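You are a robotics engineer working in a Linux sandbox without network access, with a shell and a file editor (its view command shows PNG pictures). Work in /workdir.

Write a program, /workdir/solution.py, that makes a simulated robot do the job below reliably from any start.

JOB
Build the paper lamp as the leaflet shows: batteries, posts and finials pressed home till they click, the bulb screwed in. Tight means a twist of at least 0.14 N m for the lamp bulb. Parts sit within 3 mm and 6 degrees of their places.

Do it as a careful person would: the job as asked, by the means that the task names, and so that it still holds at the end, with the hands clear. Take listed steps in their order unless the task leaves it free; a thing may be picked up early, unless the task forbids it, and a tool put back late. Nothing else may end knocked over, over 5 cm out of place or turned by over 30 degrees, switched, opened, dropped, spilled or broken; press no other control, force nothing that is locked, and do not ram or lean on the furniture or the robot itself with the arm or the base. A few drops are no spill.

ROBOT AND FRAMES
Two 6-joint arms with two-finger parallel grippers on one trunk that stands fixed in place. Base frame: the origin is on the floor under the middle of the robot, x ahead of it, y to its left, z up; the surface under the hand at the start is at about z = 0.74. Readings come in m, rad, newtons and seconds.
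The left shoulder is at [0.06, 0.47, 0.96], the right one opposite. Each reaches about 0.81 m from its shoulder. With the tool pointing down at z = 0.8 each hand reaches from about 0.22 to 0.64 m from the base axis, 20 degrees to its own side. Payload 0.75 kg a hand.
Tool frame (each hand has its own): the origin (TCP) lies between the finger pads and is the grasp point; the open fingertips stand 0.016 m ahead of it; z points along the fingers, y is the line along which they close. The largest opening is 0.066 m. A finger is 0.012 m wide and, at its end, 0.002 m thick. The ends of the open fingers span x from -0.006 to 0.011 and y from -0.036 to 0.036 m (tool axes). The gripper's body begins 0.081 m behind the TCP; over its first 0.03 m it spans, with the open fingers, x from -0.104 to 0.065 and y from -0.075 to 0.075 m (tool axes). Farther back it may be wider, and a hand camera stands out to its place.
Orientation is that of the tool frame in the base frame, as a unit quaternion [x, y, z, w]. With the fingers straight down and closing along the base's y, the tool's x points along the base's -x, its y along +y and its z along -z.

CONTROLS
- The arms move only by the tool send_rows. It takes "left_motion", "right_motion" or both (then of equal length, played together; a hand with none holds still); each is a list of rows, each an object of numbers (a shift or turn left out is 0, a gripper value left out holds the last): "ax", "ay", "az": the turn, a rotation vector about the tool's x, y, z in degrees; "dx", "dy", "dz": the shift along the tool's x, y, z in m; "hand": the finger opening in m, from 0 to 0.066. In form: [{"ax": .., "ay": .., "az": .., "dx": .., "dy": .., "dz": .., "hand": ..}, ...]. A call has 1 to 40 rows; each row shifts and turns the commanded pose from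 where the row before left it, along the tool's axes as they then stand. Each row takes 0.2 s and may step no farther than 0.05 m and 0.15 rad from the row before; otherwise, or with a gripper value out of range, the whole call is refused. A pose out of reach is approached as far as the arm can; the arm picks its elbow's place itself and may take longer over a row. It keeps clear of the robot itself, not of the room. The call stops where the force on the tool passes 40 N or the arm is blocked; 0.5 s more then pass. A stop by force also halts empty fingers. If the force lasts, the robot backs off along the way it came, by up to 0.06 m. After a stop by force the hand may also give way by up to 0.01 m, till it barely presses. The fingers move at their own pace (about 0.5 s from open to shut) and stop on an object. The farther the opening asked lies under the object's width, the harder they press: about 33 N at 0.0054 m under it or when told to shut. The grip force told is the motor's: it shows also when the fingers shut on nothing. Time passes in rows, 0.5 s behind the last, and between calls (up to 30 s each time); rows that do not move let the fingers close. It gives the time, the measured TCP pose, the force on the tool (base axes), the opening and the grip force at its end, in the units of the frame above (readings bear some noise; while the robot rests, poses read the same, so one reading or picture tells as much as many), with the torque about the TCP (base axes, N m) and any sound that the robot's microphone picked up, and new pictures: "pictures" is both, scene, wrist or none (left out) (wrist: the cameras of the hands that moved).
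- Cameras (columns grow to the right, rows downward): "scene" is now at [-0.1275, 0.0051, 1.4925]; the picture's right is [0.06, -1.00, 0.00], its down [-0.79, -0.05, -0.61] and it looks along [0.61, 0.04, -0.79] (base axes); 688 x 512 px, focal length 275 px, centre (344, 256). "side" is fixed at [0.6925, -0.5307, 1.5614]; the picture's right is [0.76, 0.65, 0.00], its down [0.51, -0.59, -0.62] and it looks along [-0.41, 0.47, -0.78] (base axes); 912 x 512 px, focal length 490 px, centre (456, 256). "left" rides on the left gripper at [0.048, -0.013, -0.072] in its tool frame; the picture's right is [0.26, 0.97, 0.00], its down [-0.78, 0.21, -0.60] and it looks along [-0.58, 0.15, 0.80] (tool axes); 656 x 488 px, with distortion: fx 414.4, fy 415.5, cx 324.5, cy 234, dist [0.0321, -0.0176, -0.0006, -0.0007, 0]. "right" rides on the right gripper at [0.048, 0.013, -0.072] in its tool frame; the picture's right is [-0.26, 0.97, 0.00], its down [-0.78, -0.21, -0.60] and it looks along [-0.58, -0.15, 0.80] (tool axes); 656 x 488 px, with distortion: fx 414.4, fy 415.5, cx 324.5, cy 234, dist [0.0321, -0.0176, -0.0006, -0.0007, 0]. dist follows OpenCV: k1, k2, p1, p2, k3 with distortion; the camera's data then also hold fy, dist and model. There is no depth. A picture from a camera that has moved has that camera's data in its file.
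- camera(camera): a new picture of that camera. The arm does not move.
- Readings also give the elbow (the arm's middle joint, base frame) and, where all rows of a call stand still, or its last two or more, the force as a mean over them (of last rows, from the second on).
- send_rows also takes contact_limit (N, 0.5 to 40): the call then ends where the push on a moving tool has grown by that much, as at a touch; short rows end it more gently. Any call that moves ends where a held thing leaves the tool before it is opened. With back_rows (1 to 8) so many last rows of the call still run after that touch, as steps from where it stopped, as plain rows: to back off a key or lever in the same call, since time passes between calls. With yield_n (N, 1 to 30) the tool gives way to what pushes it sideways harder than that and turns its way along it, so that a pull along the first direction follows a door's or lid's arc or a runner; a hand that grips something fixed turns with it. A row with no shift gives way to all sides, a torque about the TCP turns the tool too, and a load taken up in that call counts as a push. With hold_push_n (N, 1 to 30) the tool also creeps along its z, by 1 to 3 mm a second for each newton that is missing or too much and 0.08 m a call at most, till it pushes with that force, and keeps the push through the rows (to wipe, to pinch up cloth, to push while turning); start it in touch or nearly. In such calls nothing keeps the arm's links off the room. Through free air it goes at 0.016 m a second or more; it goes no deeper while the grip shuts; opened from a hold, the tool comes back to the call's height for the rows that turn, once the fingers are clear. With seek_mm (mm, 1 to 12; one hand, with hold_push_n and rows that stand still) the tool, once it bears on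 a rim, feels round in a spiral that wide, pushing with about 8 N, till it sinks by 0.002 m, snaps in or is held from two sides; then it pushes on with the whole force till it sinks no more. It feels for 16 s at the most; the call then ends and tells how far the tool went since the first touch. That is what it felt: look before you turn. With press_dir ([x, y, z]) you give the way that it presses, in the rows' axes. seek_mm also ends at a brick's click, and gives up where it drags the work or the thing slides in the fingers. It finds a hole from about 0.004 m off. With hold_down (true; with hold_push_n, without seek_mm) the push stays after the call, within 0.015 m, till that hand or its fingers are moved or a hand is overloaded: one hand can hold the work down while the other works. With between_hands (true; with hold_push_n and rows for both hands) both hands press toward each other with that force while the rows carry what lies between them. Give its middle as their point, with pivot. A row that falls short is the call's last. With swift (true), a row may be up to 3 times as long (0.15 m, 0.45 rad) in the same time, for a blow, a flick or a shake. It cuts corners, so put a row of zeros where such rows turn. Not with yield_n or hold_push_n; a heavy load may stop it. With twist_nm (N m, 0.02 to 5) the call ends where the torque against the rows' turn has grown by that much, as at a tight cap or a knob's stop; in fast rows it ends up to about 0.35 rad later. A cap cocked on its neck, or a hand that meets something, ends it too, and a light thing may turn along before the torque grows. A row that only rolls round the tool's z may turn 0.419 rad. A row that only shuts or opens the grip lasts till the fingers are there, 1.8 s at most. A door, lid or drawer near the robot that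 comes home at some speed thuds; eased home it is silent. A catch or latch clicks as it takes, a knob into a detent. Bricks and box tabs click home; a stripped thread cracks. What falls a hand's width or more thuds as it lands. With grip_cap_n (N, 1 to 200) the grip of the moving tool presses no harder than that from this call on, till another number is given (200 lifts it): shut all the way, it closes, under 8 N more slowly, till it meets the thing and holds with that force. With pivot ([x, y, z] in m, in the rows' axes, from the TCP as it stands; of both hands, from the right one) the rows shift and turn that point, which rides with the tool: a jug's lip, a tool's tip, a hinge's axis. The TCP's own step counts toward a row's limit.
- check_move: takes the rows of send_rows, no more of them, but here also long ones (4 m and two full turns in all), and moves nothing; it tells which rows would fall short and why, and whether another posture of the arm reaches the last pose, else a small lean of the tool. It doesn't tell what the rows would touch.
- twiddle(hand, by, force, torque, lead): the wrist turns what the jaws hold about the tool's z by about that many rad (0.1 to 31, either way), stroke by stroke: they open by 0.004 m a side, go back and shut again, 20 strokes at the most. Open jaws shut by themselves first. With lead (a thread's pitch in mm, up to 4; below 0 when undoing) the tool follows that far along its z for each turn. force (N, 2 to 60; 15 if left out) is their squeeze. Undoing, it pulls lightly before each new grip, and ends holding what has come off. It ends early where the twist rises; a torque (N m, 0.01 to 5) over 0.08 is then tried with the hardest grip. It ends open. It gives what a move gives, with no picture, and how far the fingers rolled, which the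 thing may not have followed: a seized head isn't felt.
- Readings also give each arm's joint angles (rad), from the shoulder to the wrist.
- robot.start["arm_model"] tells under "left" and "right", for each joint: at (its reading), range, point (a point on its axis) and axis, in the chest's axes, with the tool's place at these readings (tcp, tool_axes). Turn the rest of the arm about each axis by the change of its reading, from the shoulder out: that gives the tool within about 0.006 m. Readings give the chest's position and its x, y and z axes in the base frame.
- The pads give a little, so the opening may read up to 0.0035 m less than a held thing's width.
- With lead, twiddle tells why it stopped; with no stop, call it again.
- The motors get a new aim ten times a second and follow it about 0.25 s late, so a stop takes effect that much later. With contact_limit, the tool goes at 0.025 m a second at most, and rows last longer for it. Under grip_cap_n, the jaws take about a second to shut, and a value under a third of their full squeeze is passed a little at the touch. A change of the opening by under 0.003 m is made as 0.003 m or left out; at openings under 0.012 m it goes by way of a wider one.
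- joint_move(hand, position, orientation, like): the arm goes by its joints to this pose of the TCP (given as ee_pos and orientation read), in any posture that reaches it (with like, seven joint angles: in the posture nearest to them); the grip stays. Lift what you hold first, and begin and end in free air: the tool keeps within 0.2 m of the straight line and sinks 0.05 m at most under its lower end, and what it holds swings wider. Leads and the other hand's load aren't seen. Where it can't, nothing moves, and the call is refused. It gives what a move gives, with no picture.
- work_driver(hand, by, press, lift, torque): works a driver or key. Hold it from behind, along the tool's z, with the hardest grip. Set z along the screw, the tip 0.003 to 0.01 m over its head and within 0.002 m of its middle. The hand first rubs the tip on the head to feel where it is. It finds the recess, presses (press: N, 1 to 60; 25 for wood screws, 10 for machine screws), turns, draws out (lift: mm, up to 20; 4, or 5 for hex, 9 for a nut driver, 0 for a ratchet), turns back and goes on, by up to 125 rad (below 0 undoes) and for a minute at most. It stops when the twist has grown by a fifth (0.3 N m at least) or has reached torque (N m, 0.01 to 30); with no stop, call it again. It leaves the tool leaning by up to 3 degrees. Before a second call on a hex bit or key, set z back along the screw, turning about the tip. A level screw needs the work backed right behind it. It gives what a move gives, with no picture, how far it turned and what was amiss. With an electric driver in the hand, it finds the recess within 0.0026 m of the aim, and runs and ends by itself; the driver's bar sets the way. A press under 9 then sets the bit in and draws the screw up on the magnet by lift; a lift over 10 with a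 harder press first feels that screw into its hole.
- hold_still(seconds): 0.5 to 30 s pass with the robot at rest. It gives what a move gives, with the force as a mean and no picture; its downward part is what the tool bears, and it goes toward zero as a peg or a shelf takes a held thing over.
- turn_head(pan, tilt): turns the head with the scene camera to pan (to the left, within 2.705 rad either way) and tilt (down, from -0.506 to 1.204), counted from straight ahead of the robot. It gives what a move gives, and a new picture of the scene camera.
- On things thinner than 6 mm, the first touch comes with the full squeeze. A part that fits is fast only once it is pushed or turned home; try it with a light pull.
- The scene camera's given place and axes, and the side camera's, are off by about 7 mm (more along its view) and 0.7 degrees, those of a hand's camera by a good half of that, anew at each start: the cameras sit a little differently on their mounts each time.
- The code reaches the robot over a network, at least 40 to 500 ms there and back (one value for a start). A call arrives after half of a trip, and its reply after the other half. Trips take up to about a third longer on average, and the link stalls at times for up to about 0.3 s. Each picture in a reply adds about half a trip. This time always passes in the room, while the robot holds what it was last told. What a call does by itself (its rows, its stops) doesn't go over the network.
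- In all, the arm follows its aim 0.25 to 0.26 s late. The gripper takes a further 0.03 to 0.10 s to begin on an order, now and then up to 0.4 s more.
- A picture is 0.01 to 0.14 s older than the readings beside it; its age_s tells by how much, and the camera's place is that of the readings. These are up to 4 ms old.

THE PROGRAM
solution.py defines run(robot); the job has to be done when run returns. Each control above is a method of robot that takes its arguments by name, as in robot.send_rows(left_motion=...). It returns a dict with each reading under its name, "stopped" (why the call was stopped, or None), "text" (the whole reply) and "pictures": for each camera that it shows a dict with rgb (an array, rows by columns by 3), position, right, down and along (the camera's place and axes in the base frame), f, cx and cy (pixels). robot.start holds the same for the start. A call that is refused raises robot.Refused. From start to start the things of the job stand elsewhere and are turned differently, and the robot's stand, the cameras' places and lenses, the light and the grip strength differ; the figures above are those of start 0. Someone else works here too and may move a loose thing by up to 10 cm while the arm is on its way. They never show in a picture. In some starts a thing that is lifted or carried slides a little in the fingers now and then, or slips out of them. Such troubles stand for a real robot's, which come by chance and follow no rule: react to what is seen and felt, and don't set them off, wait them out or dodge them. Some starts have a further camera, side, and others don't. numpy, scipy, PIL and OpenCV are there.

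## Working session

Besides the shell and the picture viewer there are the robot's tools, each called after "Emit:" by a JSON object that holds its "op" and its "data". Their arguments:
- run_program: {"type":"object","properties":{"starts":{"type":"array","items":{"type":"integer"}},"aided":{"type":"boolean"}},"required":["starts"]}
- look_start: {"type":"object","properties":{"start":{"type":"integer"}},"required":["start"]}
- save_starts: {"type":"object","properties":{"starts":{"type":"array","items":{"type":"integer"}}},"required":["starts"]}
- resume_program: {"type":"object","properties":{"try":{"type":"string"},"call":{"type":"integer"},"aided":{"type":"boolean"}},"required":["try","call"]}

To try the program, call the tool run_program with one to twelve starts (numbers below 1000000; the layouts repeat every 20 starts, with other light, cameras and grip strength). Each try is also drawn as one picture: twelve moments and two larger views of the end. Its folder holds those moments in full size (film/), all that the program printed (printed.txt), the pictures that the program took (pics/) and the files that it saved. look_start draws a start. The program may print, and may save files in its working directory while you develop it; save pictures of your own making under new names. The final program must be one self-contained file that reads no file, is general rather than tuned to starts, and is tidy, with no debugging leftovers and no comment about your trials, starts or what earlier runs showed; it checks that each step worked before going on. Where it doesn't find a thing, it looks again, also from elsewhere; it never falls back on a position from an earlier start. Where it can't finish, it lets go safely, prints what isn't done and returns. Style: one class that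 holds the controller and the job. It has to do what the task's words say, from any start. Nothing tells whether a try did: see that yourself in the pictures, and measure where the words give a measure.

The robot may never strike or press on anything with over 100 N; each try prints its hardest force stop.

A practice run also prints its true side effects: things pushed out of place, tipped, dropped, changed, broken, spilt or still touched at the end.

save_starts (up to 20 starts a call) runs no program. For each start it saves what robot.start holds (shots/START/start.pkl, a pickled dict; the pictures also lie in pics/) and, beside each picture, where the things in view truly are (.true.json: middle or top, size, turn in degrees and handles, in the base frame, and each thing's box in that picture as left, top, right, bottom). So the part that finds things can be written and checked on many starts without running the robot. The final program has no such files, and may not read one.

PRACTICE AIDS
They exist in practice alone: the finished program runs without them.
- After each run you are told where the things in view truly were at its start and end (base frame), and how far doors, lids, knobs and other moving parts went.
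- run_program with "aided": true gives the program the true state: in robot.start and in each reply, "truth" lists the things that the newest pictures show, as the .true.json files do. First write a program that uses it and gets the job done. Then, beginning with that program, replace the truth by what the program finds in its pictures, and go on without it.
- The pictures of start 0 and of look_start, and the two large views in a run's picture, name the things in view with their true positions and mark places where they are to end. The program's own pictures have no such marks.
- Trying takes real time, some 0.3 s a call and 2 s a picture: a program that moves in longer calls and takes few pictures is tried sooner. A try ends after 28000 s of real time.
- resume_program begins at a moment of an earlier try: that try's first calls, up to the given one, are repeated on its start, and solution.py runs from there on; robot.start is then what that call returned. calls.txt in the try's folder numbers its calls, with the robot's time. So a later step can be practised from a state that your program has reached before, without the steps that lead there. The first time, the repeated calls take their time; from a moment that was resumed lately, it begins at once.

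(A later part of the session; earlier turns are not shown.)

```bash
cd /workdir && sed -n 255,350p src/core.py; cat src/ways.py
```

```text
                self.note('JUMP')
                self.doubt(part, nearly)
                result = self.register(views, [part])
            else:
                part.T = kept
        return result

    def measure_mount(self, arm):
        """Finds how the camera sits on the hand from the outlines of the fingers at several openings."""
        scenes = []
        for width in (0.02, 0.04, OPEN):
            self.send(arm, [{'hand': width}])
            fingers = [node(one.T, arm.tool, one.model) for one in arm.fingers]
            scenes.append((self.snap(arm), fingers, fingers))
        for _ in range(4):
            result = self.refit(scenes, [arm.camera], [(arm.camera, lambda body: True)], 0.7, (10, 6, 4, 2.5))
            if result.good:
                break
        return result

    def look(self, *arms, focus=()):
        return self.register([self.snap(arm) for arm in arms], focus)

    @staticmethod
    def borne_out(result, part, least, if_hidden=False):
        share, amount = support(result, [part])
        return result.good and (share > least if amount > 6 else if_hidden)

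    def wanted(self):
        return [kind for kind, count in STOCK if sum(part.model is kind for part in self.parts) < count]

    def landing(self, eye, ray):
        """Where a line of sight passes just over the base, the mat or the table, and the height of that ground."""
        for ground, middle, half in ((BASE_TOP, self.base.T, (0.076, 0.076)), (0.0, shift(-0.07, 0, 0), (0.17, 0.41))):
            spot = eye + ray * (ground + 0.01 - eye[2]) / min(ray[2], -1e-6)
            if (np.abs(apply(inverse(middle), spot)[:2]) < half).all():
                return spot, ground
        return spot, TABLE_TOP

    def balance(self, view):
        """Sets the view's white balance by the mat. Gives a grid of pixels, and the model's material and body at each."""
        grid = np.stack(np.meshgrid(*(np.arange(1.0, n - 1, 3) for n in view.size)), -1)
        bodies = self.scene(view)[1]
        _, material, _, owner = (a.reshape(*grid.shape[:2], -1)[..., 0] for a in cast(view, bodies, grid.reshape(-1, 2)))
        mat = material == MATERIAL['mat']
        view.balance = np.median(sample(view.tone, grid)[mat], 0) if mat.sum() > 300 else None
        return grid, material, owner

    def discover(self, view):
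        """Seeks the missing parts in patches of their colour that the model does not explain."""
        C = placed(view.camera)
        for kind in self.wanted():
            grid, material, owner = self.balance(view)
            if view.balance is None:
                return
            on_base = (owner == len(self.fixtures)) & (material == MATERIAL['wood']) & (kind.colour != 'wood')
            mask = unlikeness(view, grid).argmin(-1) == MATERIAL[kind.colour]
            mask &= on_base | np.isin(material, (MATERIAL['mat'], MATERIAL['table']))
            mask = cv2.morphologyEx(mask.astype(np.uint8), cv2.MORPH_OPEN, np.ones((2, 2), np.uint8), anchor=(0, 0))
            _, _, stats, middles = cv2.connectedComponentsWithStats(mask)
            for area, middle in sorted(zip(stats[1:, 4], middles[1:] * 3 + 2.5), key=lambda patch: -patch[0])[:12]:
                ray = C[:3, :3] @ np.r_[(middle - view.centre) / view.f, 1]
                spot, _ = self.landing(C[:3, 3], ray)
                size = area * (3 * (spot - C[:3, 3]) @ C[:3, 2] / view.f[0]) ** 2 / kind.area
                if -0.3 < spot[0] < 0.16 and -0.55 < spot[1] < 0.45 and 0.25 < size < 2.5 and among(kind, self.wanted()):
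                    best = self.guesses(view, kind, ray)[0]
                    if best.share > 0.62:
                        self.add_part(kind, best.T, self.resting_doubt(kind, best.T, 0.0015, 0.05), loose=True)

    def guesses(self, view, kind, ray, without=None):
        """A part fitted to the picture in each way of resting on this line of sight, the best first."""
        bodies, eye, found = self.scene(view, without=without)[1], placed(view.camera)[:3, 3], []
        spot, ground = self.landing(eye, ray)
        spread = 0.45 * max(kind.radius - 0.055, 0)
        patch = surround(view, bodies, spot, kind.radius + 0.012 + spread)
        for R, height, turns in kind.rests:
            heart = eye + ray * (ground + height - eye[2]) / ray[2]

            def trial(x):
                return node(pose(rz(x[2]) @ R, heart + [x[0], x[1], 0]) @ shift(*-np.array(kind.heart)), model=kind)

            def gain(x):
                return explains(patch, trial(x))[0]

            starts = [(0, 0, turn) for turn in turns]
            starts += [(*self.rng.normal(0, spread, 2), self.rng.choice(turns)) for _ in range(int(8000 * spread))]
            x = climb(gain, np.array(max(starts, key=gain), float), np.array([0.004, 0.004, 0.16 * (len(turns) > 1)]))
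            for end_for_end in (0, np.pi) if turns is ALL_WAYS else (0,):
                guess = trial(x + [0, 0, end_for_end])
                covariance = self.resting_doubt(kind, guess.T, 0.003, 0.1) + 1e-9 * np.eye(6)
                share, _ = support(fit([(view, bodies + [guess], [guess])], [guess], [guess.T.copy()], covariance))
                gained, shown, whole = explains(patch, guess)
                merit = gained * (1 + share) * (1 + 0.15 * bore_agrees(view, guess.T) if kind is FINIAL else 1)
                found.append(Record(T=guess.T, merit=merit, share=share * (shown > 0.8 * whole and gained > 0.45 * shown)))
        found.sort(key=lambda guess: -guess.merit)
        self.note('guesses', kind.name, found[0].T[:3, 3], found[0].share > 0.62, *[f'{g.T[:3, 2].round(1)} {g.merit:.0f} {g.share:.2f}' for g in found[:3]])


# ---------------------------------------------------------------- how the parts are handled

PAD = np.array([0.003, 0.0, 0.011])
BACK = 0.04
TENTHS = np.arange(24) / 10


def grips(spots, leans, headings=(0.0,), rolls=(0.0,)):
    """Poses of the tool on a part, each with its merit. A spot is (x, y, z, how deep in the jaws, merit)."""
    return [(merit - min(2 * abs(roll), 1.2), pose(R, (x, y, z) - R @ [PAD[0], 0, depth])) for x, y, z, depth, merit in spots
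            for heading in headings for lean in leans for roll in rolls
            for R in (tool_axes(heading, lean) @ rz(roll), tool_axes(heading, lean) @ rz(roll + np.pi))]


def handling(kind, turns, seats, entry, **traits):
    """Tells how a part is gripped and put in.

    It looks the same in so many turns about its axis. It is free of its holder at lift above its rest. It enters
    the lamp at entry above its seat, and is clear of it from hover. Pressed with push, it clicks. It may be let go
    at one of slides above its seat where the hand has no room lower down. It may be laid down in the first lays of
    its rests; with none it goes from hand to hand."""
    vars(kind).update(
        dict(twist=0.012, squeeze=200, push=0, lift=0.03, hover=entry, span=0.0, lays=1, askew=0.15, slides=(0,)),
        **traits, entry=entry, ways=np.array([pose(rz(2 * np.pi * k / turns)) for k in range(turns)]),
        seats=[seat if np.ndim(seat) == 2 else shift(*seat) for seat in seats])


handling(BATTERY, 24, [(x, y, 0.01) for x, y in WELLS], 0.02, width=0.0136, opening=0.024, push=14, askew=0.3,
         grips=grips([(0, 0, 0.04, 0.0115, 0)], TENTHS[5:12])
         + grips([(0, 0, z, 0.0115, 0) for z in (0.009, 0.025, 0.041)], TENTHS[12::2])
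         + grips([(0, 0, z, 0.0135, -1) for z in (0.005, 0.045)], TENTHS[9:23:2])
         + grips([(0, 0, 0.025, 0.0115, -1.5)], [np.pi / 2], rolls=[np.pi / 2]))
handling(BULB, 24, [(0, 0, 0.0306)], 0.0145, width=0.04, opening=0.052, squeeze=20, askew=0.55, twist=0.04,
         grips=grips([(0, 0, 0.049, 0.009, 0)], TENTHS[5:12])
         + grips([(0, 0, 0.049, 0.009, 0)], TENTHS[2::3], rolls=(-0.6, -0.3, 0, 0.3, 0.6)))
handling(POST, 4, [(x, y, 0.014) for x, y in CORNERS[[1, 0, 3, 2]] * PITCH], 0.016, width=0.02, opening=0.034, push=12, lift=0.035,
         grips=grips([(0, 0, z, 0.007, -15 * (z - 0.05)) for z in (0.05, 0.07, 0.09, 0.11, 0.13)], TENTHS[8:17]), lays=0)
handling(PANEL, 2, [pose(rz(turn)) @ shift(0, PITCH, BASE_TOP) for turn in (-np.pi / 2, 0, np.pi, np.pi / 2)], 0.135,
         width=0.005, opening=0.02, hover=0.159, lift=0.035, span=0.054, lays=0, slides=(0, 0.011, 0.022),
         grips=grips([(x, 0, 0.127, 0.011, -25 * abs(x)) for x in (0, 0.015, 0.034, -0.015, -0.028, -0.04)], TENTHS[2:14]))
handling(FRAME, 4, [(0, 0, 0.1652)], 0.024, width=0.0306, opening=0.046, span=0.06, lays=0,
         grips=grips([(0, y, 0.006, depth, merit) for y in (-0.0607, 0.0607) for depth, merit in ((0.007, 0), (0.012, -1))], TENTHS[5:11]))
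handling(FINIAL, 24, [(x, y, 0.1772) for x, y in CORNERS * PITCH], 0.012, width=0.0176, opening=0.03, push=12, lays=2,
         grips=grips([(0, 0, 0.0115, 0.01, 0)], np.r_[TENTHS[2:11], TENTHS[11::2]]))
handling(ROOF, 4, [(0, 0, 0.1694)], 0.008, width=0.0175, opening=0.034, span=0.044,
         grips=grips([(0, 0, 0.0325, 0.0115, 0)], TENTHS[3:11], ALL_WAYS[:6]))
handling(BASE, 24, [], 0.0, width=0.026, opening=0.04, lift=0.0, grips=grips([(0, 0, 0.039, 0.011, 0)], TENTHS[5:11]))
FAR_PANEL_GRIPS = grips([(0.034, 0, 0.127, 0.011, 0), (0, 0, 0.143, 0.011, -0.08)], [1.0]) + grips([(0, 0, 0.149, 0.011, -0.16)], [1.2])
BULB_TURNING_GRIPS = BULB.grips[:14]
BATTERY_BY_ITS_ENDS = Record(width=0.05, opening=0.062, squeeze=20)


def jaws_for(kind, grip):
    """What tells the width of the part, the opening for it and the squeeze in this grip."""
    return BATTERY_BY_ITS_ENDS if kind is BATTERY and abs(grip[2, 1]) > 0.9 else kind
```

```bash
cd /workdir && sed -n 1,330p src/job.py
```

```text
    def park(self, arm):
        if np.abs(arm.joints - PARKED).max() > 0.1:
            self.travel(arm, PARKED)

    # ------------------------------------------------------------ planning

    @property
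    def margin(self):
        """The room that a plan has to leave; less after each setback."""
        return 0.0025 * 0.7 ** self.setbacks

    def best_pose(self, arm, poses, jaws, rise, things, margin):
        """Of these poses of the tool, the merit and number of the one where a part is best taken or left.

        After setbacks chance has a say, so that other ways get tried."""
        options, best = [], None
        skin = np.vstack([fingers_skin(jaws.opening), fingers_skin(jaws.width)])
        for number, T in enumerate(poses):
            stops = [self.joints_for(arm, T)]
            if slack(stops[0]) > 20 * margin:
                stops += [self.joints_for(arm, near) for near in (T @ shift(0, 0, -BACK), shift(0, 0, rise) @ T)]
                if min(map(slack, stops)) > 20 * margin and np.ptp(stops, axis=0).max() < 1.4:
                    luck = self.rng.normal(0, 0.1 * self.setbacks)
                    options.append((min(*map(slack, stops), 0.4) / 0.4 + 0.2 * slack(stops[0]) + luck, number, stops))
        for ease, number, stops in sorted(options, key=lambda option: -option[0]):
            if best is not None and ease + 1 < best[0]:
                break
            fingers = moved(shift(*(0.0045 * poses[number][2, :3])), skin)
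            room = min(self.clearance(arm, q, things, fingers) for q in stops)
            if room > margin and (best is None or ease + min(room / 0.008, 1) > best[0]):
                best = ease + min(room / 0.008, 1), number
        return best

    def picks(self, arm, kind, T, choice, things):
        """The grips out of the choice, each turned its best way, with which the arm can take a part that lies at T."""
        found = []
        for bonus, grip in choice:
            turned = [G for G in kind.ways @ grip if abs(T[2] @ G[:, 1]) < kind.askew and T[2] @ G[:, 2] < 0.2]
            best = self.best_pose(arm, [T @ G for G in turned], jaws_for(kind, grip), kind.lift, things, 0.8 * self.margin)
            if best is not None:
                found.append(Record(merit=best[0] + bonus, arm=arm, grip=turned[best[1]]))
        return found

    def holds_on(self, part):
        """The ways in which the free hands can take a part."""
        things = self.surroundings(self.left, [part], other_arm=False)
        return [hold for arm in self.arms if arm.held is None
                for hold in self.picks(arm, part.model, placed(part), part.model.grips, things)]

    def ending(self, arm, part, grip, seat, margin):
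        """How well the arm can seat a part that it holds so, turned which way, and how far the part slides by itself."""
        kind, things = part.model, self.surroundings(arm, [part], other_arm=False)
        goals = seat @ kind.ways
        for slide in kind.slides:
            poses = [shift(0, 0, slide) @ self.base.T @ goal @ grip for goal in goals]
            best = self.best_pose(arm, poses, jaws_for(kind, grip), kind.hover + 0.02 - slide, things, margin)
            if best is not None:
                return Record(merit=best[0] - 50 * slide, goal=goals[best[1]], slide=slide)
        return None

    def plans(self, part, holds, seat, margin):
        """Ways to get a part to its seat from these holds, each with the step that follows the taking."""
        direct = [Record(merit=hold.merit + end.merit - 4 * hold.arm.stuck, part=part, hold=hold,
                         step=partial(self.put_in, hold.arm, end.goal, end.slide))
                  for hold in holds for end in [self.ending(hold.arm, part, hold.grip, seat, margin)] if end]
        if not holds or any(plan.hold.arm.stuck < 2 for plan in direct):
            return direct
        ends = [Record(merit=bonus + end.merit, arm=arm, grip=grip) for arm in self.arms for bonus, grip in part.model.grips
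                for end in [self.ending(arm, part, grip, seat, self.margin)] if end]
        holds, ends = (sorted(options, key=lambda option: -option.merit) for options in (holds, ends))
        return (self.plan_rests if part.model.lays else self.plan_passes)(part, holds, ends, margin) or direct

    def resting_places(self, part):
        """Chance poses in which the part could rest on a free spot of the mat."""
        kind, things = part.model, self.surroundings(self.left, [part, self.fixtures[0]], other_arm=False)
        spots = [(x, y) for x in np.arange(-0.215, 0.07, 0.015) for y in np.arange(-0.37, 0.38, 0.015)
                 if gap(np.array([[x, y, 0.02, 0.0], [x, y, 0.04, 0.0]]), things, 0.15) > kind.radius + 0.01]
        for _ in range(3000 * bool(spots)):
            R, height, _ = kind.rests[self.rng.integers(max(kind.lays, 1))]
            yield pose(rz(self.rng.uniform(0, 2 * np.pi)) @ R, (*self.rng.choice(spots), height)) @ shift(*-np.array(kind.heart))

    def layings(self, hold, kind, T, things):
        """The merit and the part's pose, if it can be laid down at T from this hold."""
        squared = pose(rz(np.arctan2(hold.grip[0, 1], hold.grip[1, 1]))) @ hold.grip if len(kind.ways) > 4 else hold.grip
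        return [(put.merit, T @ put.grip @ inverse(hold.grip)) for put in self.picks(hold.arm, kind, T, [(0, squared)], things)]

    def plan_rests(self, part, holds, ends, margin):
        """Ways to lay the part down on the mat so that it can be taken anew with one of these grips."""
        kind, things, plans = part.model, self.surroundings(self.left, [part], other_arm=False), []
        for trial, T in enumerate(self.resting_places(part)):
            if len(plans) * trial > 1500:
                break
            hold = holds[int(len(holds) * self.rng.random() ** 2)]
            for merit, rest in self.layings(hold, kind, T, things):
                later = [pick.merit + end.merit for end in ends[:10] for pick in self.picks(end.arm, kind, T, [(0, end.grip)], things)]
                if later:
                    plans.append(Record(merit=(hold.merit + merit + max(later)) / 2 - 4, part=part, hold=hold,
                                        step=partial(self.lay_down, hold.arm, rest)))
        return plans

    def plan_passes(self, part, holds, ends, margin):
        """Ways to pass the part to the other hand, which takes it with one of these grips."""
        kind, things, plans = part.model, self.surroundings(self.left, [part], other_arm=False), []
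        pairs = [(hold, end, grip) for hold in holds for end in ends if end.arm is not hold.arm for grip in kind.ways @ end.grip]
        taker = np.vstack([fingers_skin(kind.opening), GRIPPER_SKIN])
        for hold, end, grip in sorted(pairs, key=lambda pair: -pair[0].merit - pair[1].merit):
            if hold.grip[:3, 2] @ grip[:3, 2] > 0.5:
                continue
            if gap(moved(grip, taker), obstacles(hand_boxes(hold.grip, kind.opening))) < 0.008 + margin:
                continue
            places = []
            for T in (pose(rz(turn), place) for place in MEETING_PLACES for turn in ALL_WAYS):
                stops = [(arm, self.joints_for(arm, T @ G @ shift(0, 0, -back)))
                         for arm, G in ((hold.arm, hold.grip), (end.arm, grip)) for back in (0, BACK)]
                places.append((min(slack(q) for _, q in stops), T, stops))
            for ease, T, stops in sorted(places, key=lambda place: -place[0])[:12]:
                room = min(gap(moved(T, shell(kind.boxes, 0.02)), things),
                           *(self.clearance(arm, q, things, fingers_skin(kind.opening)) for arm, q in stops))
                if ease > 48 * self.margin and room > 0.02:
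                    plans.append(Record(merit=hold.merit + end.merit + min(ease, 0.4) - 4, part=part, hold=hold,
                                        step=partial(self.pass_over, hold.arm, T, grip)))
                    break
            if len(plans) > 3:
                break
        return plans

    def panel_ease(self, T):
        """The joints' slack at the panel that is hardest to reach when the base lies at T."""
        return max(merit + min(slack(self.joints_for(arm, shift(0, 0, height) @ T @ PANEL.seats[0] @ way @ grip)) for height in (0, PANEL.hover))
                   for arm in self.arms for way in PANEL.ways for merit, grip in FAR_PANEL_GRIPS)

    # ------------------------------------------------------------ finding

    def view(self, arm, spot, distance, heading, pitch):
        """Brings the arm's camera to look at a spot, as near to this direction as it gets."""
        wish = rz(heading) @ ry(pitch) @ [1, 0, 0]
        self.travel(arm, self.vantage(arm, [spot], distance, lambda along: 4 * along @ wish), OPEN)

    def visit(self, spot, pitch):
        """Brings a free hand near enough to look at a spot from a chance side, and tells which hand."""
        arm = self.left if spot[1] + self.rng.normal(0, 0.06) > 0 else self.right
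        arm = arm if arm.held is None else self.other(arm)
        self.attempt(self.view, arm, spot, 0.25, self.rng.uniform(0, 2 * np.pi), pitch)
        return arm

    def survey(self):
        """Finds the kit and the loose parts, and learns the arms' errors on the way."""
        self.locate_kit()
        for arm in self.arms:
            self.attempt(self.park, arm)
        for arm in self.arms:
            for number, (x, y, distance, heading, pitch) in enumerate(SURVEY):
                self.attempt(self.view, arm, (x, -arm.side * y, 0.035), distance, arm.side * heading, pitch)
                if number == 0:
                    self.measure_mount(arm)
                self.scan(arm)
            self.attempt(self.park, arm)
        for kind in self.wanted():
            self.search_for(kind)

    def search_for(self, kind, near=()):
        """Looks for a missing part, first at these places, then all over the mat from changing sides."""
        spots = [place[:2] for place in near] * 3 + [(x, y) for y in (0, -0.2, -0.38, 0.2, 0.36) for x in (-0.16, 0.02)] * 2
        for x, y in spots:
            if not among(kind, self.wanted()):
                break
            self.scan(self.visit((x, y, 0.02), 1.25))

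    def find_again(self, part, seat):
        """Seeks a part that has gone astray: where it last rested or in its seat if it was over these, else anywhere."""
        kind, last = part.model, apply(placed(part), part.model.heart)
        part.astray, part.missed, part.parent = False, 0, None
        goal = self.base.T @ self.nearest_way(part, seat)
        for T, sunk in ((shift(0, 0, 0.003) @ goal, 0.004), (part.origin, 0.001)):
            heart = apply(T, kind.heart)
            for _ in range(3 * (np.hypot(*(heart - last)[:2]) < 0.02)):
                part.T = T
                arm = self.visit(heart + [0, 0, 0.8 * kind.heart[2]], 0.8)
                self.doubt(part, variances(0.001, 0.001, sunk, 0.02, 0.02, 0.02))
                if self.borne_out(self.look(arm, focus=[part]), part, 0.55):
                    part.origin = part.T
                    return
        if kind is PANEL:
            part.astray = True
            raise RuntimeError('a panel is not in sight')
        self.parts = [other for other in self.parts if other is not part]
        self.search_for(kind, [last])

    def find_base(self, *poses):
        """Finds the base anew: at one of these poses, or else anywhere near."""
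        doubt, nearly = variances(0.008, 0.008, 1e-4, 1e-4, 1e-4, 0.08), variances(0.002, 0.002, 2e-4, 0.001, 0.001, 0.02)
        for _ in range(3):
            chance = [self.base.T @ nudge(self.rng.normal(0, (0.05, 0.05, 0, 0, 0, 0.15))) for _ in range(60)]
            arm = self.visit(self.base.T[:3, 3], 1.1)
            self.loosen(self.base, variances(0.003, 0.003, 0, 0, 0, 0.04))
            result = self.pin_down([arm], self.base, [(0.6, T, doubt) for T in (*poses, *chance)], nearly)
            self.note('base', self.base.T[:3, 3], logm(self.base.T[:3, :3]))
            if self.borne_out(result, self.base, 0.55):
                self.base.astray = False
                return
        raise RuntimeError('the base is not in sight')

    def see_held(self, arm, slide=0.0003, turn=0.005, alone=False):
        """Finds anew how the part lies in the jaws, allowing for a slight slide and turn, and for a sudden large one."""
        part = arm.held
        if self.has_dropped(arm):
            raise RuntimeError(f'the {part.model.name} slipped out of the jaws')
        self.loosen(part, self.pad_doubt(part, slide, turn))
        rivals = [(0.75, part.T, self.pad_doubt(part, 0.004, 0.08)), (0.45, part.T, self.pad_doubt(part, 0.008, 0.25))]
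        return self.pin_down([arm] if alone else self.arms, part, rivals, self.pad_doubt(part, 0.001, 0.02, 0.0004, part.model.twist))

    def watch(self, arm, goal):
        """Brings the other hand's camera to see the held part enter its seat, from beside this hand."""
        kind, other, across = arm.held.model, self.other(arm), arm.tool.T[:3, 1]
        arm.course = [self.over(arm, goal, height) for height in np.arange(0, kind.hover, 0.04)]
        marks = apply(self.base.T @ goal, [(x, 0, kind.entry + z) for x in (-kind.span, kind.span) for z in (0.002, 0.015)])
        self.relax(arm)
        for distance in (0.15 + kind.span, 0.26 + kind.span):
            with suppress(RuntimeError):
                self.travel(other, self.vantage(other, marks, distance,
                                                lambda along: 1.5 * abs(along @ across) - 2 * abs(along[2] + 0.45), [arm.held]), OPEN)
                break
        else:
            self.note('no observer')
            self.park(other)
        share, amount = support(self.see_held(arm, 0.002, 0.04), [self.base])
        self.note('base share', share, amount)
        if amount > 60 and share < 0.25:
            self.base.astray = True
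            raise RuntimeError('the base is not where it was')

    def nearest_way(self, part, seat):
        R = (inverse(self.base.T) @ placed(part))[:3, :3]
        return max(seat @ part.model.ways, key=lambda goal: (goal[:3, :3] * R).sum())

    def misfit(self, part, seat):
        """How far the part is beside and above its seat and how much it is askew; and whether it is on its way in."""
        D = inverse(self.base.T @ self.nearest_way(part, seat)) @ placed(part)
        beside, above = np.hypot(*D[:2, 3]), D[2, 3]
        askew = np.arccos(min(D[2, 2], 1)) if len(part.model.ways) > 4 else np.linalg.norm(logm(D[:3, :3]))
        if beside < 0.02:
            self.note('misfit', part.model.name, (D[:3, 3] * 1e3).round(1), (logm(D[:3, :3]) * 1e3).round(0))
        return Record(beside=beside, above=above, askew=askew, inside=above < part.model.entry - 0.003 and beside < 0.005 and askew < 0.2)

    # ------------------------------------------------------------ handling

    @staticmethod
    def has_dropped(arm):
        return arm.held is not None and arm.width < max(0.4 * arm.jaws.width, arm.jaws.width - 0.006)

    def shut(self, arm, jaws):
        """Shuts the jaws, and tells whether a thing of the expected width is between them."""
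        arm.jaws = jaws
        self.send(arm, [{'hand': 0.0}], grip_cap_n=jaws.squeeze)
        self.note('closed', arm.width)
        return max(0.4 * jaws.width, jaws.width - 0.004) < arm.width < jaws.width + 0.003

    def grasp(self, arm, part, grip):
        """Comes up to the part, sees that it is there, and shuts the jaws on it."""
        kind, jaws, giver = part.model, jaws_for(part.model, grip), self.holder(part)
        self.travel(arm, self.joints_for(arm, placed(part) @ grip @ shift(0, 0, -BACK)), jaws.opening)
        for back in (BACK, 0.015):
            if back < BACK:
                self.glide(arm, placed(part) @ grip @ shift(0, 0, -back), rest=1)
            if giver:
                self.see_held(giver, 0.001, 0.02)
                continue
            if part.loose or back == BACK:
                self.loosen(part, self.resting_doubt(kind, part.T, 0.002, 0.04) if part.loose else variances(kind.play))
            result = self.look(arm, focus=[part])
            if not self.borne_out(result, part, (0.4 if part.loose else 0.27) * 0.9 ** self.setbacks, if_hidden=True):
                part.astray = True
                raise RuntimeError(f'the {kind.name} is not where it was')
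            if part.loose and back == BACK and among(kind, (FINIAL, POST)) and self.reconsider(result.sights[0].view, part):
                raise RuntimeError(f'the {kind.name} lies another way round than it seemed')
        self.settle(arm, placed(part) @ grip)
        self.note('at part', arm.name, (apply(arm.tool.T, PAD) - apply(placed(part) @ grip, PAD)) * 1e3)
        if not self.shut(arm, jaws):
            part.astray = not giver
            raise RuntimeError(f'the jaws missed the {kind.name}')

    def attach(self, arm, part, grip):
        """Enters a part as held. The jaws have centred it and squared it to the pads."""
        pad = shift(*PAD)
        error = offset(arm.tool.T @ pad, placed(part) @ grip @ pad) * [1, 0, 1, 0, 1, 0]
        part.T, part.parent, arm.held = pad @ nudge(error) @ inverse(grip @ pad), arm.tool, part
        self.doubt(part, self.pad_doubt(part, 0.001, 0.02, 0.0004, part.model.twist))

    def let_go(self, arm):
        """Opens the jaws and draws the hand back along its fingers."""
        self.relax(arm, REST_FORCE * (arm.held is not None))
        self.send(arm, [{'hand': min(max(arm.jaws.opening, arm.width + 0.008), OPEN)}, {}])
        part, arm.held, arm.jaws, arm.course, arm.stuck = arm.held, None, None, [], 0
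        if part is not None:
            part.T, part.parent, part.clicked = placed(part), None, self.clicked
            self.doubt(part, variances([0.0015] * 3, [0.02] * 3))
        self.attempt(self.glide, arm, arm.tool.T @ shift(0, 0, -BACK))

    def take(self, arm, part, grip):
        self.park(self.other(arm))
        self.grasp(arm, part, grip)
        part.origin, self.clicked = placed(part), False
        self.attach(arm, part, grip)

    def lift(self, arm):
        """Lifts the held part clear of what is round it. If it sticks, it is let go."""
        part, start = arm.held, arm.tool.T.copy()
        things, skin = self.surroundings(arm), moved(placed(part), shell(part.model.boxes, 0.012))
        height = next((height for height in np.arange(part.model.lift, 0.2, 0.01) if gap(moved(shift(0, 0, height), skin), things) > 0.003
                       or height > part.model.hover + 0.01), part.model.lift)
        for goal in np.linspace(0, height, int(height / 0.02) + 2)[1:]:
            reply = self.glide(arm, shift(0, 0, goal) @ start, step=0.004, free=False)
            self.note('lift', goal, (arm.tool.T - start)[:3, 3] * 1e3, reply[arm.name + '_force'])
            if not self.has_dropped(arm) and (reply['stopped'] or arm.tool.T[2, 3] < start[2, 3] + goal - 0.009):
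                self.glide(arm, start, step=0.004, free=False)
                self.let_go(arm)
                part.astray = True
                raise RuntimeError(f'the {part.model.name} sticks')
            if self.has_dropped(arm):
                break
        self.see_held(arm, 0.001, 0.03, alone=True)

    def lay_down(self, arm, rest):
        part = arm.held
        self.travel(arm, self.joints_for(arm, shift(0, 0, part.model.lift) @ rest @ inverse(part.T)))
        self.see_held(arm, 0.001, 0.03, alone=True)
        self.glide(arm, shift(0, 0, 0.008) @ rest @ inverse(part.T), free=False)
        self.glide(arm, shift(0, 0, -0.002) @ rest @ inverse(part.T), step=0.003, rest=1, free=False)
        self.let_go(arm)
```

```bash
cd /workdir && sed -n 330,660p src/job.py
```

```text
        self.let_go(arm)
        part.T, part.origin, part.loose = rest, rest, True
        self.doubt(part, self.resting_doubt(part.model, rest, 0.003, 0.08))
        part.astray = not self.borne_out(self.look(arm, focus=[part]), part, 0.4)

    def pass_over(self, giver, place, grip):
        part, taker = giver.held, self.other(giver)
        self.travel(giver, self.joints_for(giver, place @ inverse(part.T)))
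        self.relax(giver)
        self.see_held(giver, 0.001, 0.03, alone=True)
        giver.course = [giver.tool.T]
        self.grasp(taker, part, grip)
        self.attach(taker, part, grip)
        giver.held = None
        self.let_go(giver)
        self.see_held(taker, 0.0005, 0.02)
        taker.course = [taker.tool.T]
        self.park(giver)

    def over(self, arm, goal, height):
        """The pose of the tool that holds its part this high over the goal; a round part keeps its turn."""
        D = shift(0, 0, height) @ self.base.T @ goal
        if len(arm.held.model.ways) > 4:
            D[:3, :3] = upright(placed(arm.held))[:3, :3]
        return D @ inverse(arm.held.T)

    def press(self, arm, force):
        """Presses the held part straight down for a moment, and sees where that has left it."""
        self.play(arm, [arm.joints] * 4, rest=2, force=np.linspace(0.25, 1, 4) * force, free=False)
        self.note('pressed', force, self.reply[arm.name + '_force'], self.reply[arm.name + '_wrist_torque'], self.clicked)
        self.relax(arm, REST_FORCE)
        self.loosen(self.base, variances(0.0005, 0.0005, 0, 0, 0, 0.004))
        self.see_held(arm, 0.0007, 0.02)

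    def thread(self, arm, goal, height, stray):
        """Lowers the held part through the opening that it meets at this height, and tells whether it went in."""
        part, aside = arm.held, shift(*self.rng.normal(0, stray, 2), 0)
        self.glide(arm, self.over(arm, goal, height + 0.007), step=0.005, rest=1)
        self.see_held(arm)
        self.misfit(part, goal)
        depth = np.clip(0.08 * height, 0.007, 0.012)
        self.glide(arm, *(aside @ self.over(arm, goal, height + way) for way in (0.0055, -depth)), step=0.002, rest=1, free=False)
        self.see_held(arm, 0.0007, 0.03)
        for force, least in ((5, -0.002), (9, 0.001)):
            if least < height - self.misfit(part, goal).above < 0.005 and not self.clicked:
                self.press(arm, force)
        fit = self.misfit(part, goal)
        if self.clicked or (fit.above < height - 0.0045 and fit.beside < 0.004 and fit.askew < 0.15):
            return True
        self.note('RETRY')
        self.glide(arm, shift(0, 0, height + 0.005 - min(fit.above, height)) @ arm.tool.T, step=0.004, free=False)
        self.see_held(arm, 0.0007, 0.03)
        return False

    def put_in(self, arm, goal, slide):
        """Brings the held part over its seat, threads it in and sends it home."""
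        kind = arm.held.model
        self.travel(arm, self.joints_for(arm, shift(0, 0, kind.hover + 0.022) @ self.base.T @ goal @ inverse(arm.held.T)))
        self.clicked = False
        self.watch(arm, goal)
        for height in sorted({kind.hover, kind.entry}, reverse=True):
            if not any(self.thread(arm, goal, height, 0.0004 * attempt) for attempt in range(5)):
                raise RuntimeError(f'the {kind.name} does not go in')
        if kind is BULB:
            return self.let_go(arm)
        self.send_home(arm, goal, slide)

    def send_home(self, arm, goal, slide=0):
        """Lowers a part that has entered its seat to the bottom, presses it home, lets go and checks."""
        part, kind = arm.held, arm.held.model
        above = self.misfit(part, goal).above
        while above > slide + (0.005 if kind.push else 0.002) and not self.clicked:
            step = min(above - slide, 0.032)
            self.glide(arm, self.over(arm, goal, above - step), step=0.004, rest=1, free=False)
            self.see_held(arm, 0.0007, 0.02)
            before, above = above, self.misfit(part, goal).above
            if before - above < 0.5 * step:
                break
        for force in np.array([1, 1.35, 1.7, 2.1]) * kind.push if kind.push else (4, 8):
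            fit = self.misfit(part, goal)
            if not fit.inside or (self.clicked if kind.push else fit.above < 0.001 + 1.4 * slide):
                break
            self.press(arm, force)
        if not self.clicked and self.misfit(part, goal).above > kind.entry - 0.003:
            raise RuntimeError(f'the {kind.name} does not go down')
        self.let_go(arm)
        part.loose, part.origin, part.pushes = False, part.T, part.pushes + 1
        seated = variances([0.001] * 3, [0.01] * 3)
        part.astray = not self.borne_out(self.pin_down(self.arms, part, [(0.85, self.base.T @ goal, seated)], seated), part, 0.25)

    def is_home(self, part, seat):
        fit = self.misfit(part, seat)
        if part.model is BULB or not fit.inside:
            return False
        if part.model.push:
            return part.clicked or (part.pushes > 1 and fit.above < 0.0008)
        return fit.above < 0.002 + 0.0003 * part.pushes and fit.beside < 0.003 and fit.askew < 0.08

    def fix(self, part, seat):
        """Enters a part as built in."""
        part.T, part.parent, part.done = self.nearest_way(part, seat), self.base, True
        self.doubt(part, variances([0.0003] * 3, [0.004] * 3))
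        self.note('DONE', part.model.name)

    def swing(self, arm, T, bulb, width, margin):
        """Joint readings that swing the tool from T clockwise round the socket, as far as the arm gets."""
        things, path = self.surroundings(arm, [bulb], other_arm=False), []
        for turn in np.arange(18) * -0.14:
            q = self.joints_for(arm, self.base.T @ pose(rz(turn)) @ inverse(self.base.T) @ T)
            if slack(q) < margin or self.clearance(arm, q, things, fingers_skin(width)) < 0.006:
                break
            if path and np.abs(q - path[-1]).max() > 0.45:
                break
            path.append(q)
        return path

    def stroke(self, arm, bulb):
        """Turns the bulb once, bearing down so that the base stays. Tells the twist at the end, friction and all."""
        path = self.swing(arm, arm.tool.T, bulb, BULB.width, 0.04)
        if len(path) < 4:
            raise RuntimeError('there is no room to turn the bulb')
        reply = self.play(arm, [arm.joints] * 2 + path, rest=3, force=5, free=False)
        torque = np.array(reply[arm.name + '_wrist_torque'])
        twist = torque @ (UP - forward(arm.side, arm.joints)[:3, 2]) / 2
        self.note('stroke', len(path), twist, reply[arm.name + '_force'], torque, arm.width)
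        return None if reply['stopped'] else twist

    def screw_in(self, bulb, seat):
        """Turns the bulb stroke by stroke till the pads slip on it against a twist well beyond what is asked."""
        bulb.T, bulb.parent, bulb.loose = shift(0, 0, self.misfit(bulb, seat).above) @ seat, self.base, False
        starts = [(len(self.swing(arm, placed(bulb) @ grip, bulb, BULB.opening, 0.18)) - 6 * np.hypot(*grip[:2, 2]), arm, grip)
                  for arm in self.arms for _, first in BULB_TURNING_GRIPS for grip in BULB.ways @ first]
        _, arm, grip = max(starts, key=lambda start: start[0] + self.rng.normal(0, self.setbacks))
        self.park(self.other(arm))
        self.doubt(bulb, variances(0.0005, 0.0005, 0.0015, 0.02, 0.02, 0.001))
        self.grasp(arm, bulb, grip)
        twists, tight = [], 0
        for _ in range(30):
            twist = self.stroke(arm, bulb)
            self.relax(arm)
            self.send(arm, [{'hand': BULB.opening}])
            if twist is not None:
                twists.append(twist)
                usual = np.median(twists[:max(len(twists) - 1 - tight, 1)]) if len(twists) > 3 else 0.15
                tight = tight + 1 if twist > min(usual, 0.25) + 0.17 else 0
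            start = self.base.T @ shift(*bulb.T[:3, 3]) @ grip
            if twist is not None:
                self.play(arm, self.swing(arm, start, bulb, BULB.opening, 0.05)[::-2] or [arm.joints], rest=1)
            self.loosen(self.base, variances(0.0015, 0.0015, 0, 0, 0, 0.03))
            self.loosen(bulb, variances(0, 0, 0.0015, 0.003, 0.003, 0))
            self.look(arm, focus=[self.base, bulb])
            if tight >= 2 and self.misfit(bulb, seat).above < 0.0025 + 0.0005 * (tight - 2):
                self.let_go(arm)
                return self.fix(bulb, seat)
            self.misfit(bulb, seat)
            self.settle(arm, self.base.T @ shift(*bulb.T[:3, 3]) @ grip)
            if not self.shut(arm, BULB):
                bulb.astray = True
                raise RuntimeError('the jaws missed the bulb')
        raise RuntimeError('the bulb does not get tight')

    def make_room(self):
        """Shifts and turns the base a little, if the far panel would be out of reach otherwise."""
        ease = self.panel_ease(self.base.T)
        self.note('ease', ease)
        if ease > 0.22:
            return
        built = [part for part in self.parts if rides_on(part, self.base)]
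        things, skin = self.surroundings(self.left, built + self.fixtures[:1], other_arm=False), shell(BASE.boxes, 0.012)
        goals = []
        for x, y, turn in product((0, -0.014, -0.028, -0.041), (-0.012, 0, 0.012), np.arange(-4, 6) * 0.092):
            T = pose(rz(turn), (x, y, 0))
            room = min(gap(moved(self.base.T @ nudge(offset(self.base.T, T) * t), skin), things) for t in (0.35, 0.7, 1))
            if room > 0.005:
                goals.append((min(self.panel_ease(T), 0.32) - np.hypot(x, y) - 0.1 * abs(turn) + 3 * min(room, 0.015) - 0.045, T))
        merit, goal = max(goals, key=lambda option: option[0], default=(ease, None))
        if merit < ease + 0.02:
            return
        self.note('ROOM', goal[:3, 3], logm(goal[:3, :3]), merit)
        things, holds = self.surroundings(self.left, [self.base], other_arm=False), []
        for arm in [arm for arm in self.arms if arm.held is None]:
            stops = [(G, *(self.joints_for(arm, T @ G) for T in (self.base.T, goal))) for _, grip in BASE.grips for G in BASE.ways @ grip]
            choice = [G for G, first, last in stops if slack(last) > 70 * self.margin and np.abs(last - first).max() < 1.5]
            best = self.best_pose(arm, [self.base.T @ G for G in choice], BASE, 0.0, things, self.margin)
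            if best is not None:
                holds.append(Record(merit=best[0], arm=arm, grip=choice[best[1]]))
        if not holds:
            raise RuntimeError('the base is out of reach')
        hold = max(holds, key=lambda hold: hold.merit)
        self.move_base(hold.arm, hold.grip, goal)

    def move_base(self, arm, grip, goal):
        """Lifts the base just off the mat by its socket, and sets it down at the goal."""
        self.park(self.other(arm))
        self.grasp(arm, self.base, grip)
        before, start, up = self.base.T, arm.tool.T.copy(), shift(0, 0, 0.003)
        end = goal @ inverse(before) @ start
        self.base.astray = True
        for T, force in ((up @ start, -BASE_WEIGHT), (up @ end, -BASE_WEIGHT), (end, 0)):
            self.glide(arm, T, step=0.003, rest=2, force=force, free=False)
        self.base.T = pose(goal[:3, :3], (*goal[:2, 3], before[2, 3]))
        self.let_go(arm)
        self.find_base(*(before @ nudge(offset(before, self.base.T) * t) for t in (1, 0.7, 0.35, 0)))

    # ------------------------------------------------------------ the job

    def attempt(self, step, *arguments):
        """Does a step, and tells whether it went through."""
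        try:
            step(*arguments)
            return True
        except (RuntimeError, np.linalg.LinAlgError, self.robot.Refused) as trouble:
            print(f'Setback: {trouble}.')
            self.note('SETBACK', trouble)
            return False

    def free_hands(self, seat=None):
        """Opens jaws that have nothing to carry."""
        for arm in self.arms:
            arm.course = []
            if self.has_dropped(arm):
                arm.held.astray = True
            if arm.jaws is not None:
                if arm.held is None or arm.held.astray or (seat is not None and self.misfit(arm.held, seat).inside):
                    self.let_go(arm)

    def advance(self, kind, seat):
        """Does the next step toward getting a part of this kind into the seat, from wherever things are."""
        self.free_hands(seat)
        for part in self.parts[1:]:
            if not part.done:
                self.loosen(part, 0.1 * variances(part.model.play))
        if self.base.astray:
            self.find_base()
        for part in [part for part in self.parts if part.astray]:
            self.find_again(part, seat)
        spare = [part for part in self.parts if part.model is kind and not part.done]
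        for arm in self.arms:
            if arm.held is not None:
                if kind is BULB and self.setbacks < 3:
                    self.make_room()
                return self.carry_on(arm, seat)
        for part in spare:
            if self.is_home(part, seat):
                return self.fix(part, seat)
            if self.misfit(part, seat).inside:
                return self.screw_in(part, seat) if kind is BULB else self.push_again(part, seat)
        plans = [plan for part in spare for plan in self.plans(part, self.holds_on(part), seat, self.margin)]
        if not plans:
            self.search_for(kind)
            raise RuntimeError(f'no {kind.name} is within reach')
        plan = max(plans, key=lambda plan: plan.merit)
        self.note('TAKE', kind.name, plan.part.T[:3, 3], plan.hold.arm.name, 'z', plan.hold.grip[:3, 2], 'at', apply(plan.hold.grip, PAD), plan.step.func.__name__, plan.merit)
        self.take(plan.hold.arm, plan.part, plan.hold.grip)
        self.lift(plan.hold.arm)

    def carry_on(self, arm, seat):
        """Does the best next step with the part in the hand."""
        plans = self.plans(arm.held, [Record(merit=0, arm=arm, grip=inverse(arm.held.T))], seat, 0.0)
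        arm.stuck += 1
        if not plans:
            raise RuntimeError(f'no way leads on with the {arm.held.model.name}')
        plan = max(plans, key=lambda plan: plan.merit)
        self.note('STEP', plan.step.func.__name__, arm.name, plan.merit, plan.step.args[-1] if plan.step.func == self.put_in else '')
        plan.step()

    def push_again(self, part, seat):
        """Grips a part that is in its seat but not home and pushes it on; if that is no use, takes it out."""
        hold = max(self.holds_on(part), key=lambda hold: hold.merit, default=None)
        if hold is None:
            raise RuntimeError(f'the {part.model.name} is not home and cannot be gripped')
        self.note('AGAIN', part.model.name, part.pushes)
        goal, part.loose = self.nearest_way(part, seat), False
        self.take(hold.arm, part, hold.grip)
        if part.pushes > 2:
            part.pushes = 0
            return self.lift(hold.arm)
        self.watch(hold.arm, goal)
        self.send_home(hold.arm, goal)

    def built(self, kind):
        return sum(part.model is kind and part.done for part in self.parts)

    def install(self, kind, number):
        self.setbacks = 0
        for _ in range(45):
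            self.setbacks += not self.attempt(self.advance, kind, kind.seats[number])
            if self.built(kind) > number:
                return
            if self.setbacks > 12:
                break
        raise RuntimeError(f'{kind.name} {number + 1} could not be put in')

    def put_away(self, arm):
        """Lays the held part back where it came from, or else on a free spot of the mat."""
        part, hold = arm.held, Record(arm=arm, grip=inverse(arm.held.T))
        things = self.surroundings(arm, other_arm=False)
        for T in [part.origin, *self.resting_places(part)]:
            for _, rest in self.layings(hold, part.model, T, things):
                if self.attempt(self.lay_down, arm, rest) or arm.held is None or self.has_dropped(arm):
                    return

    def assemble(self):
        self.survey()
        self.attempt(self.make_room)
        for kind in STEPS:
            for number in range(len(kind.seats)):
                self.install(kind, number)

    def build(self):
        """Does the job, and leaves the hands empty and clear."""
        finished = self.attempt(self.assemble)
        self.attempt(self.free_hands)
        for arm in self.arms:
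            if arm.held is not None:
                self.attempt(self.put_away, arm)
        self.attempt(self.free_hands)
        for arm in self.arms:
            if self.base is not None:
                self.attempt(self.park, arm)
        missing = [f'{len(kind.seats) - self.built(kind)} x {kind.name}' for kind in STEPS if self.built(kind) < len(kind.seats)]
        print('The lamp is built.' if finished else f'Not put in: {", ".join(missing)}.')
```

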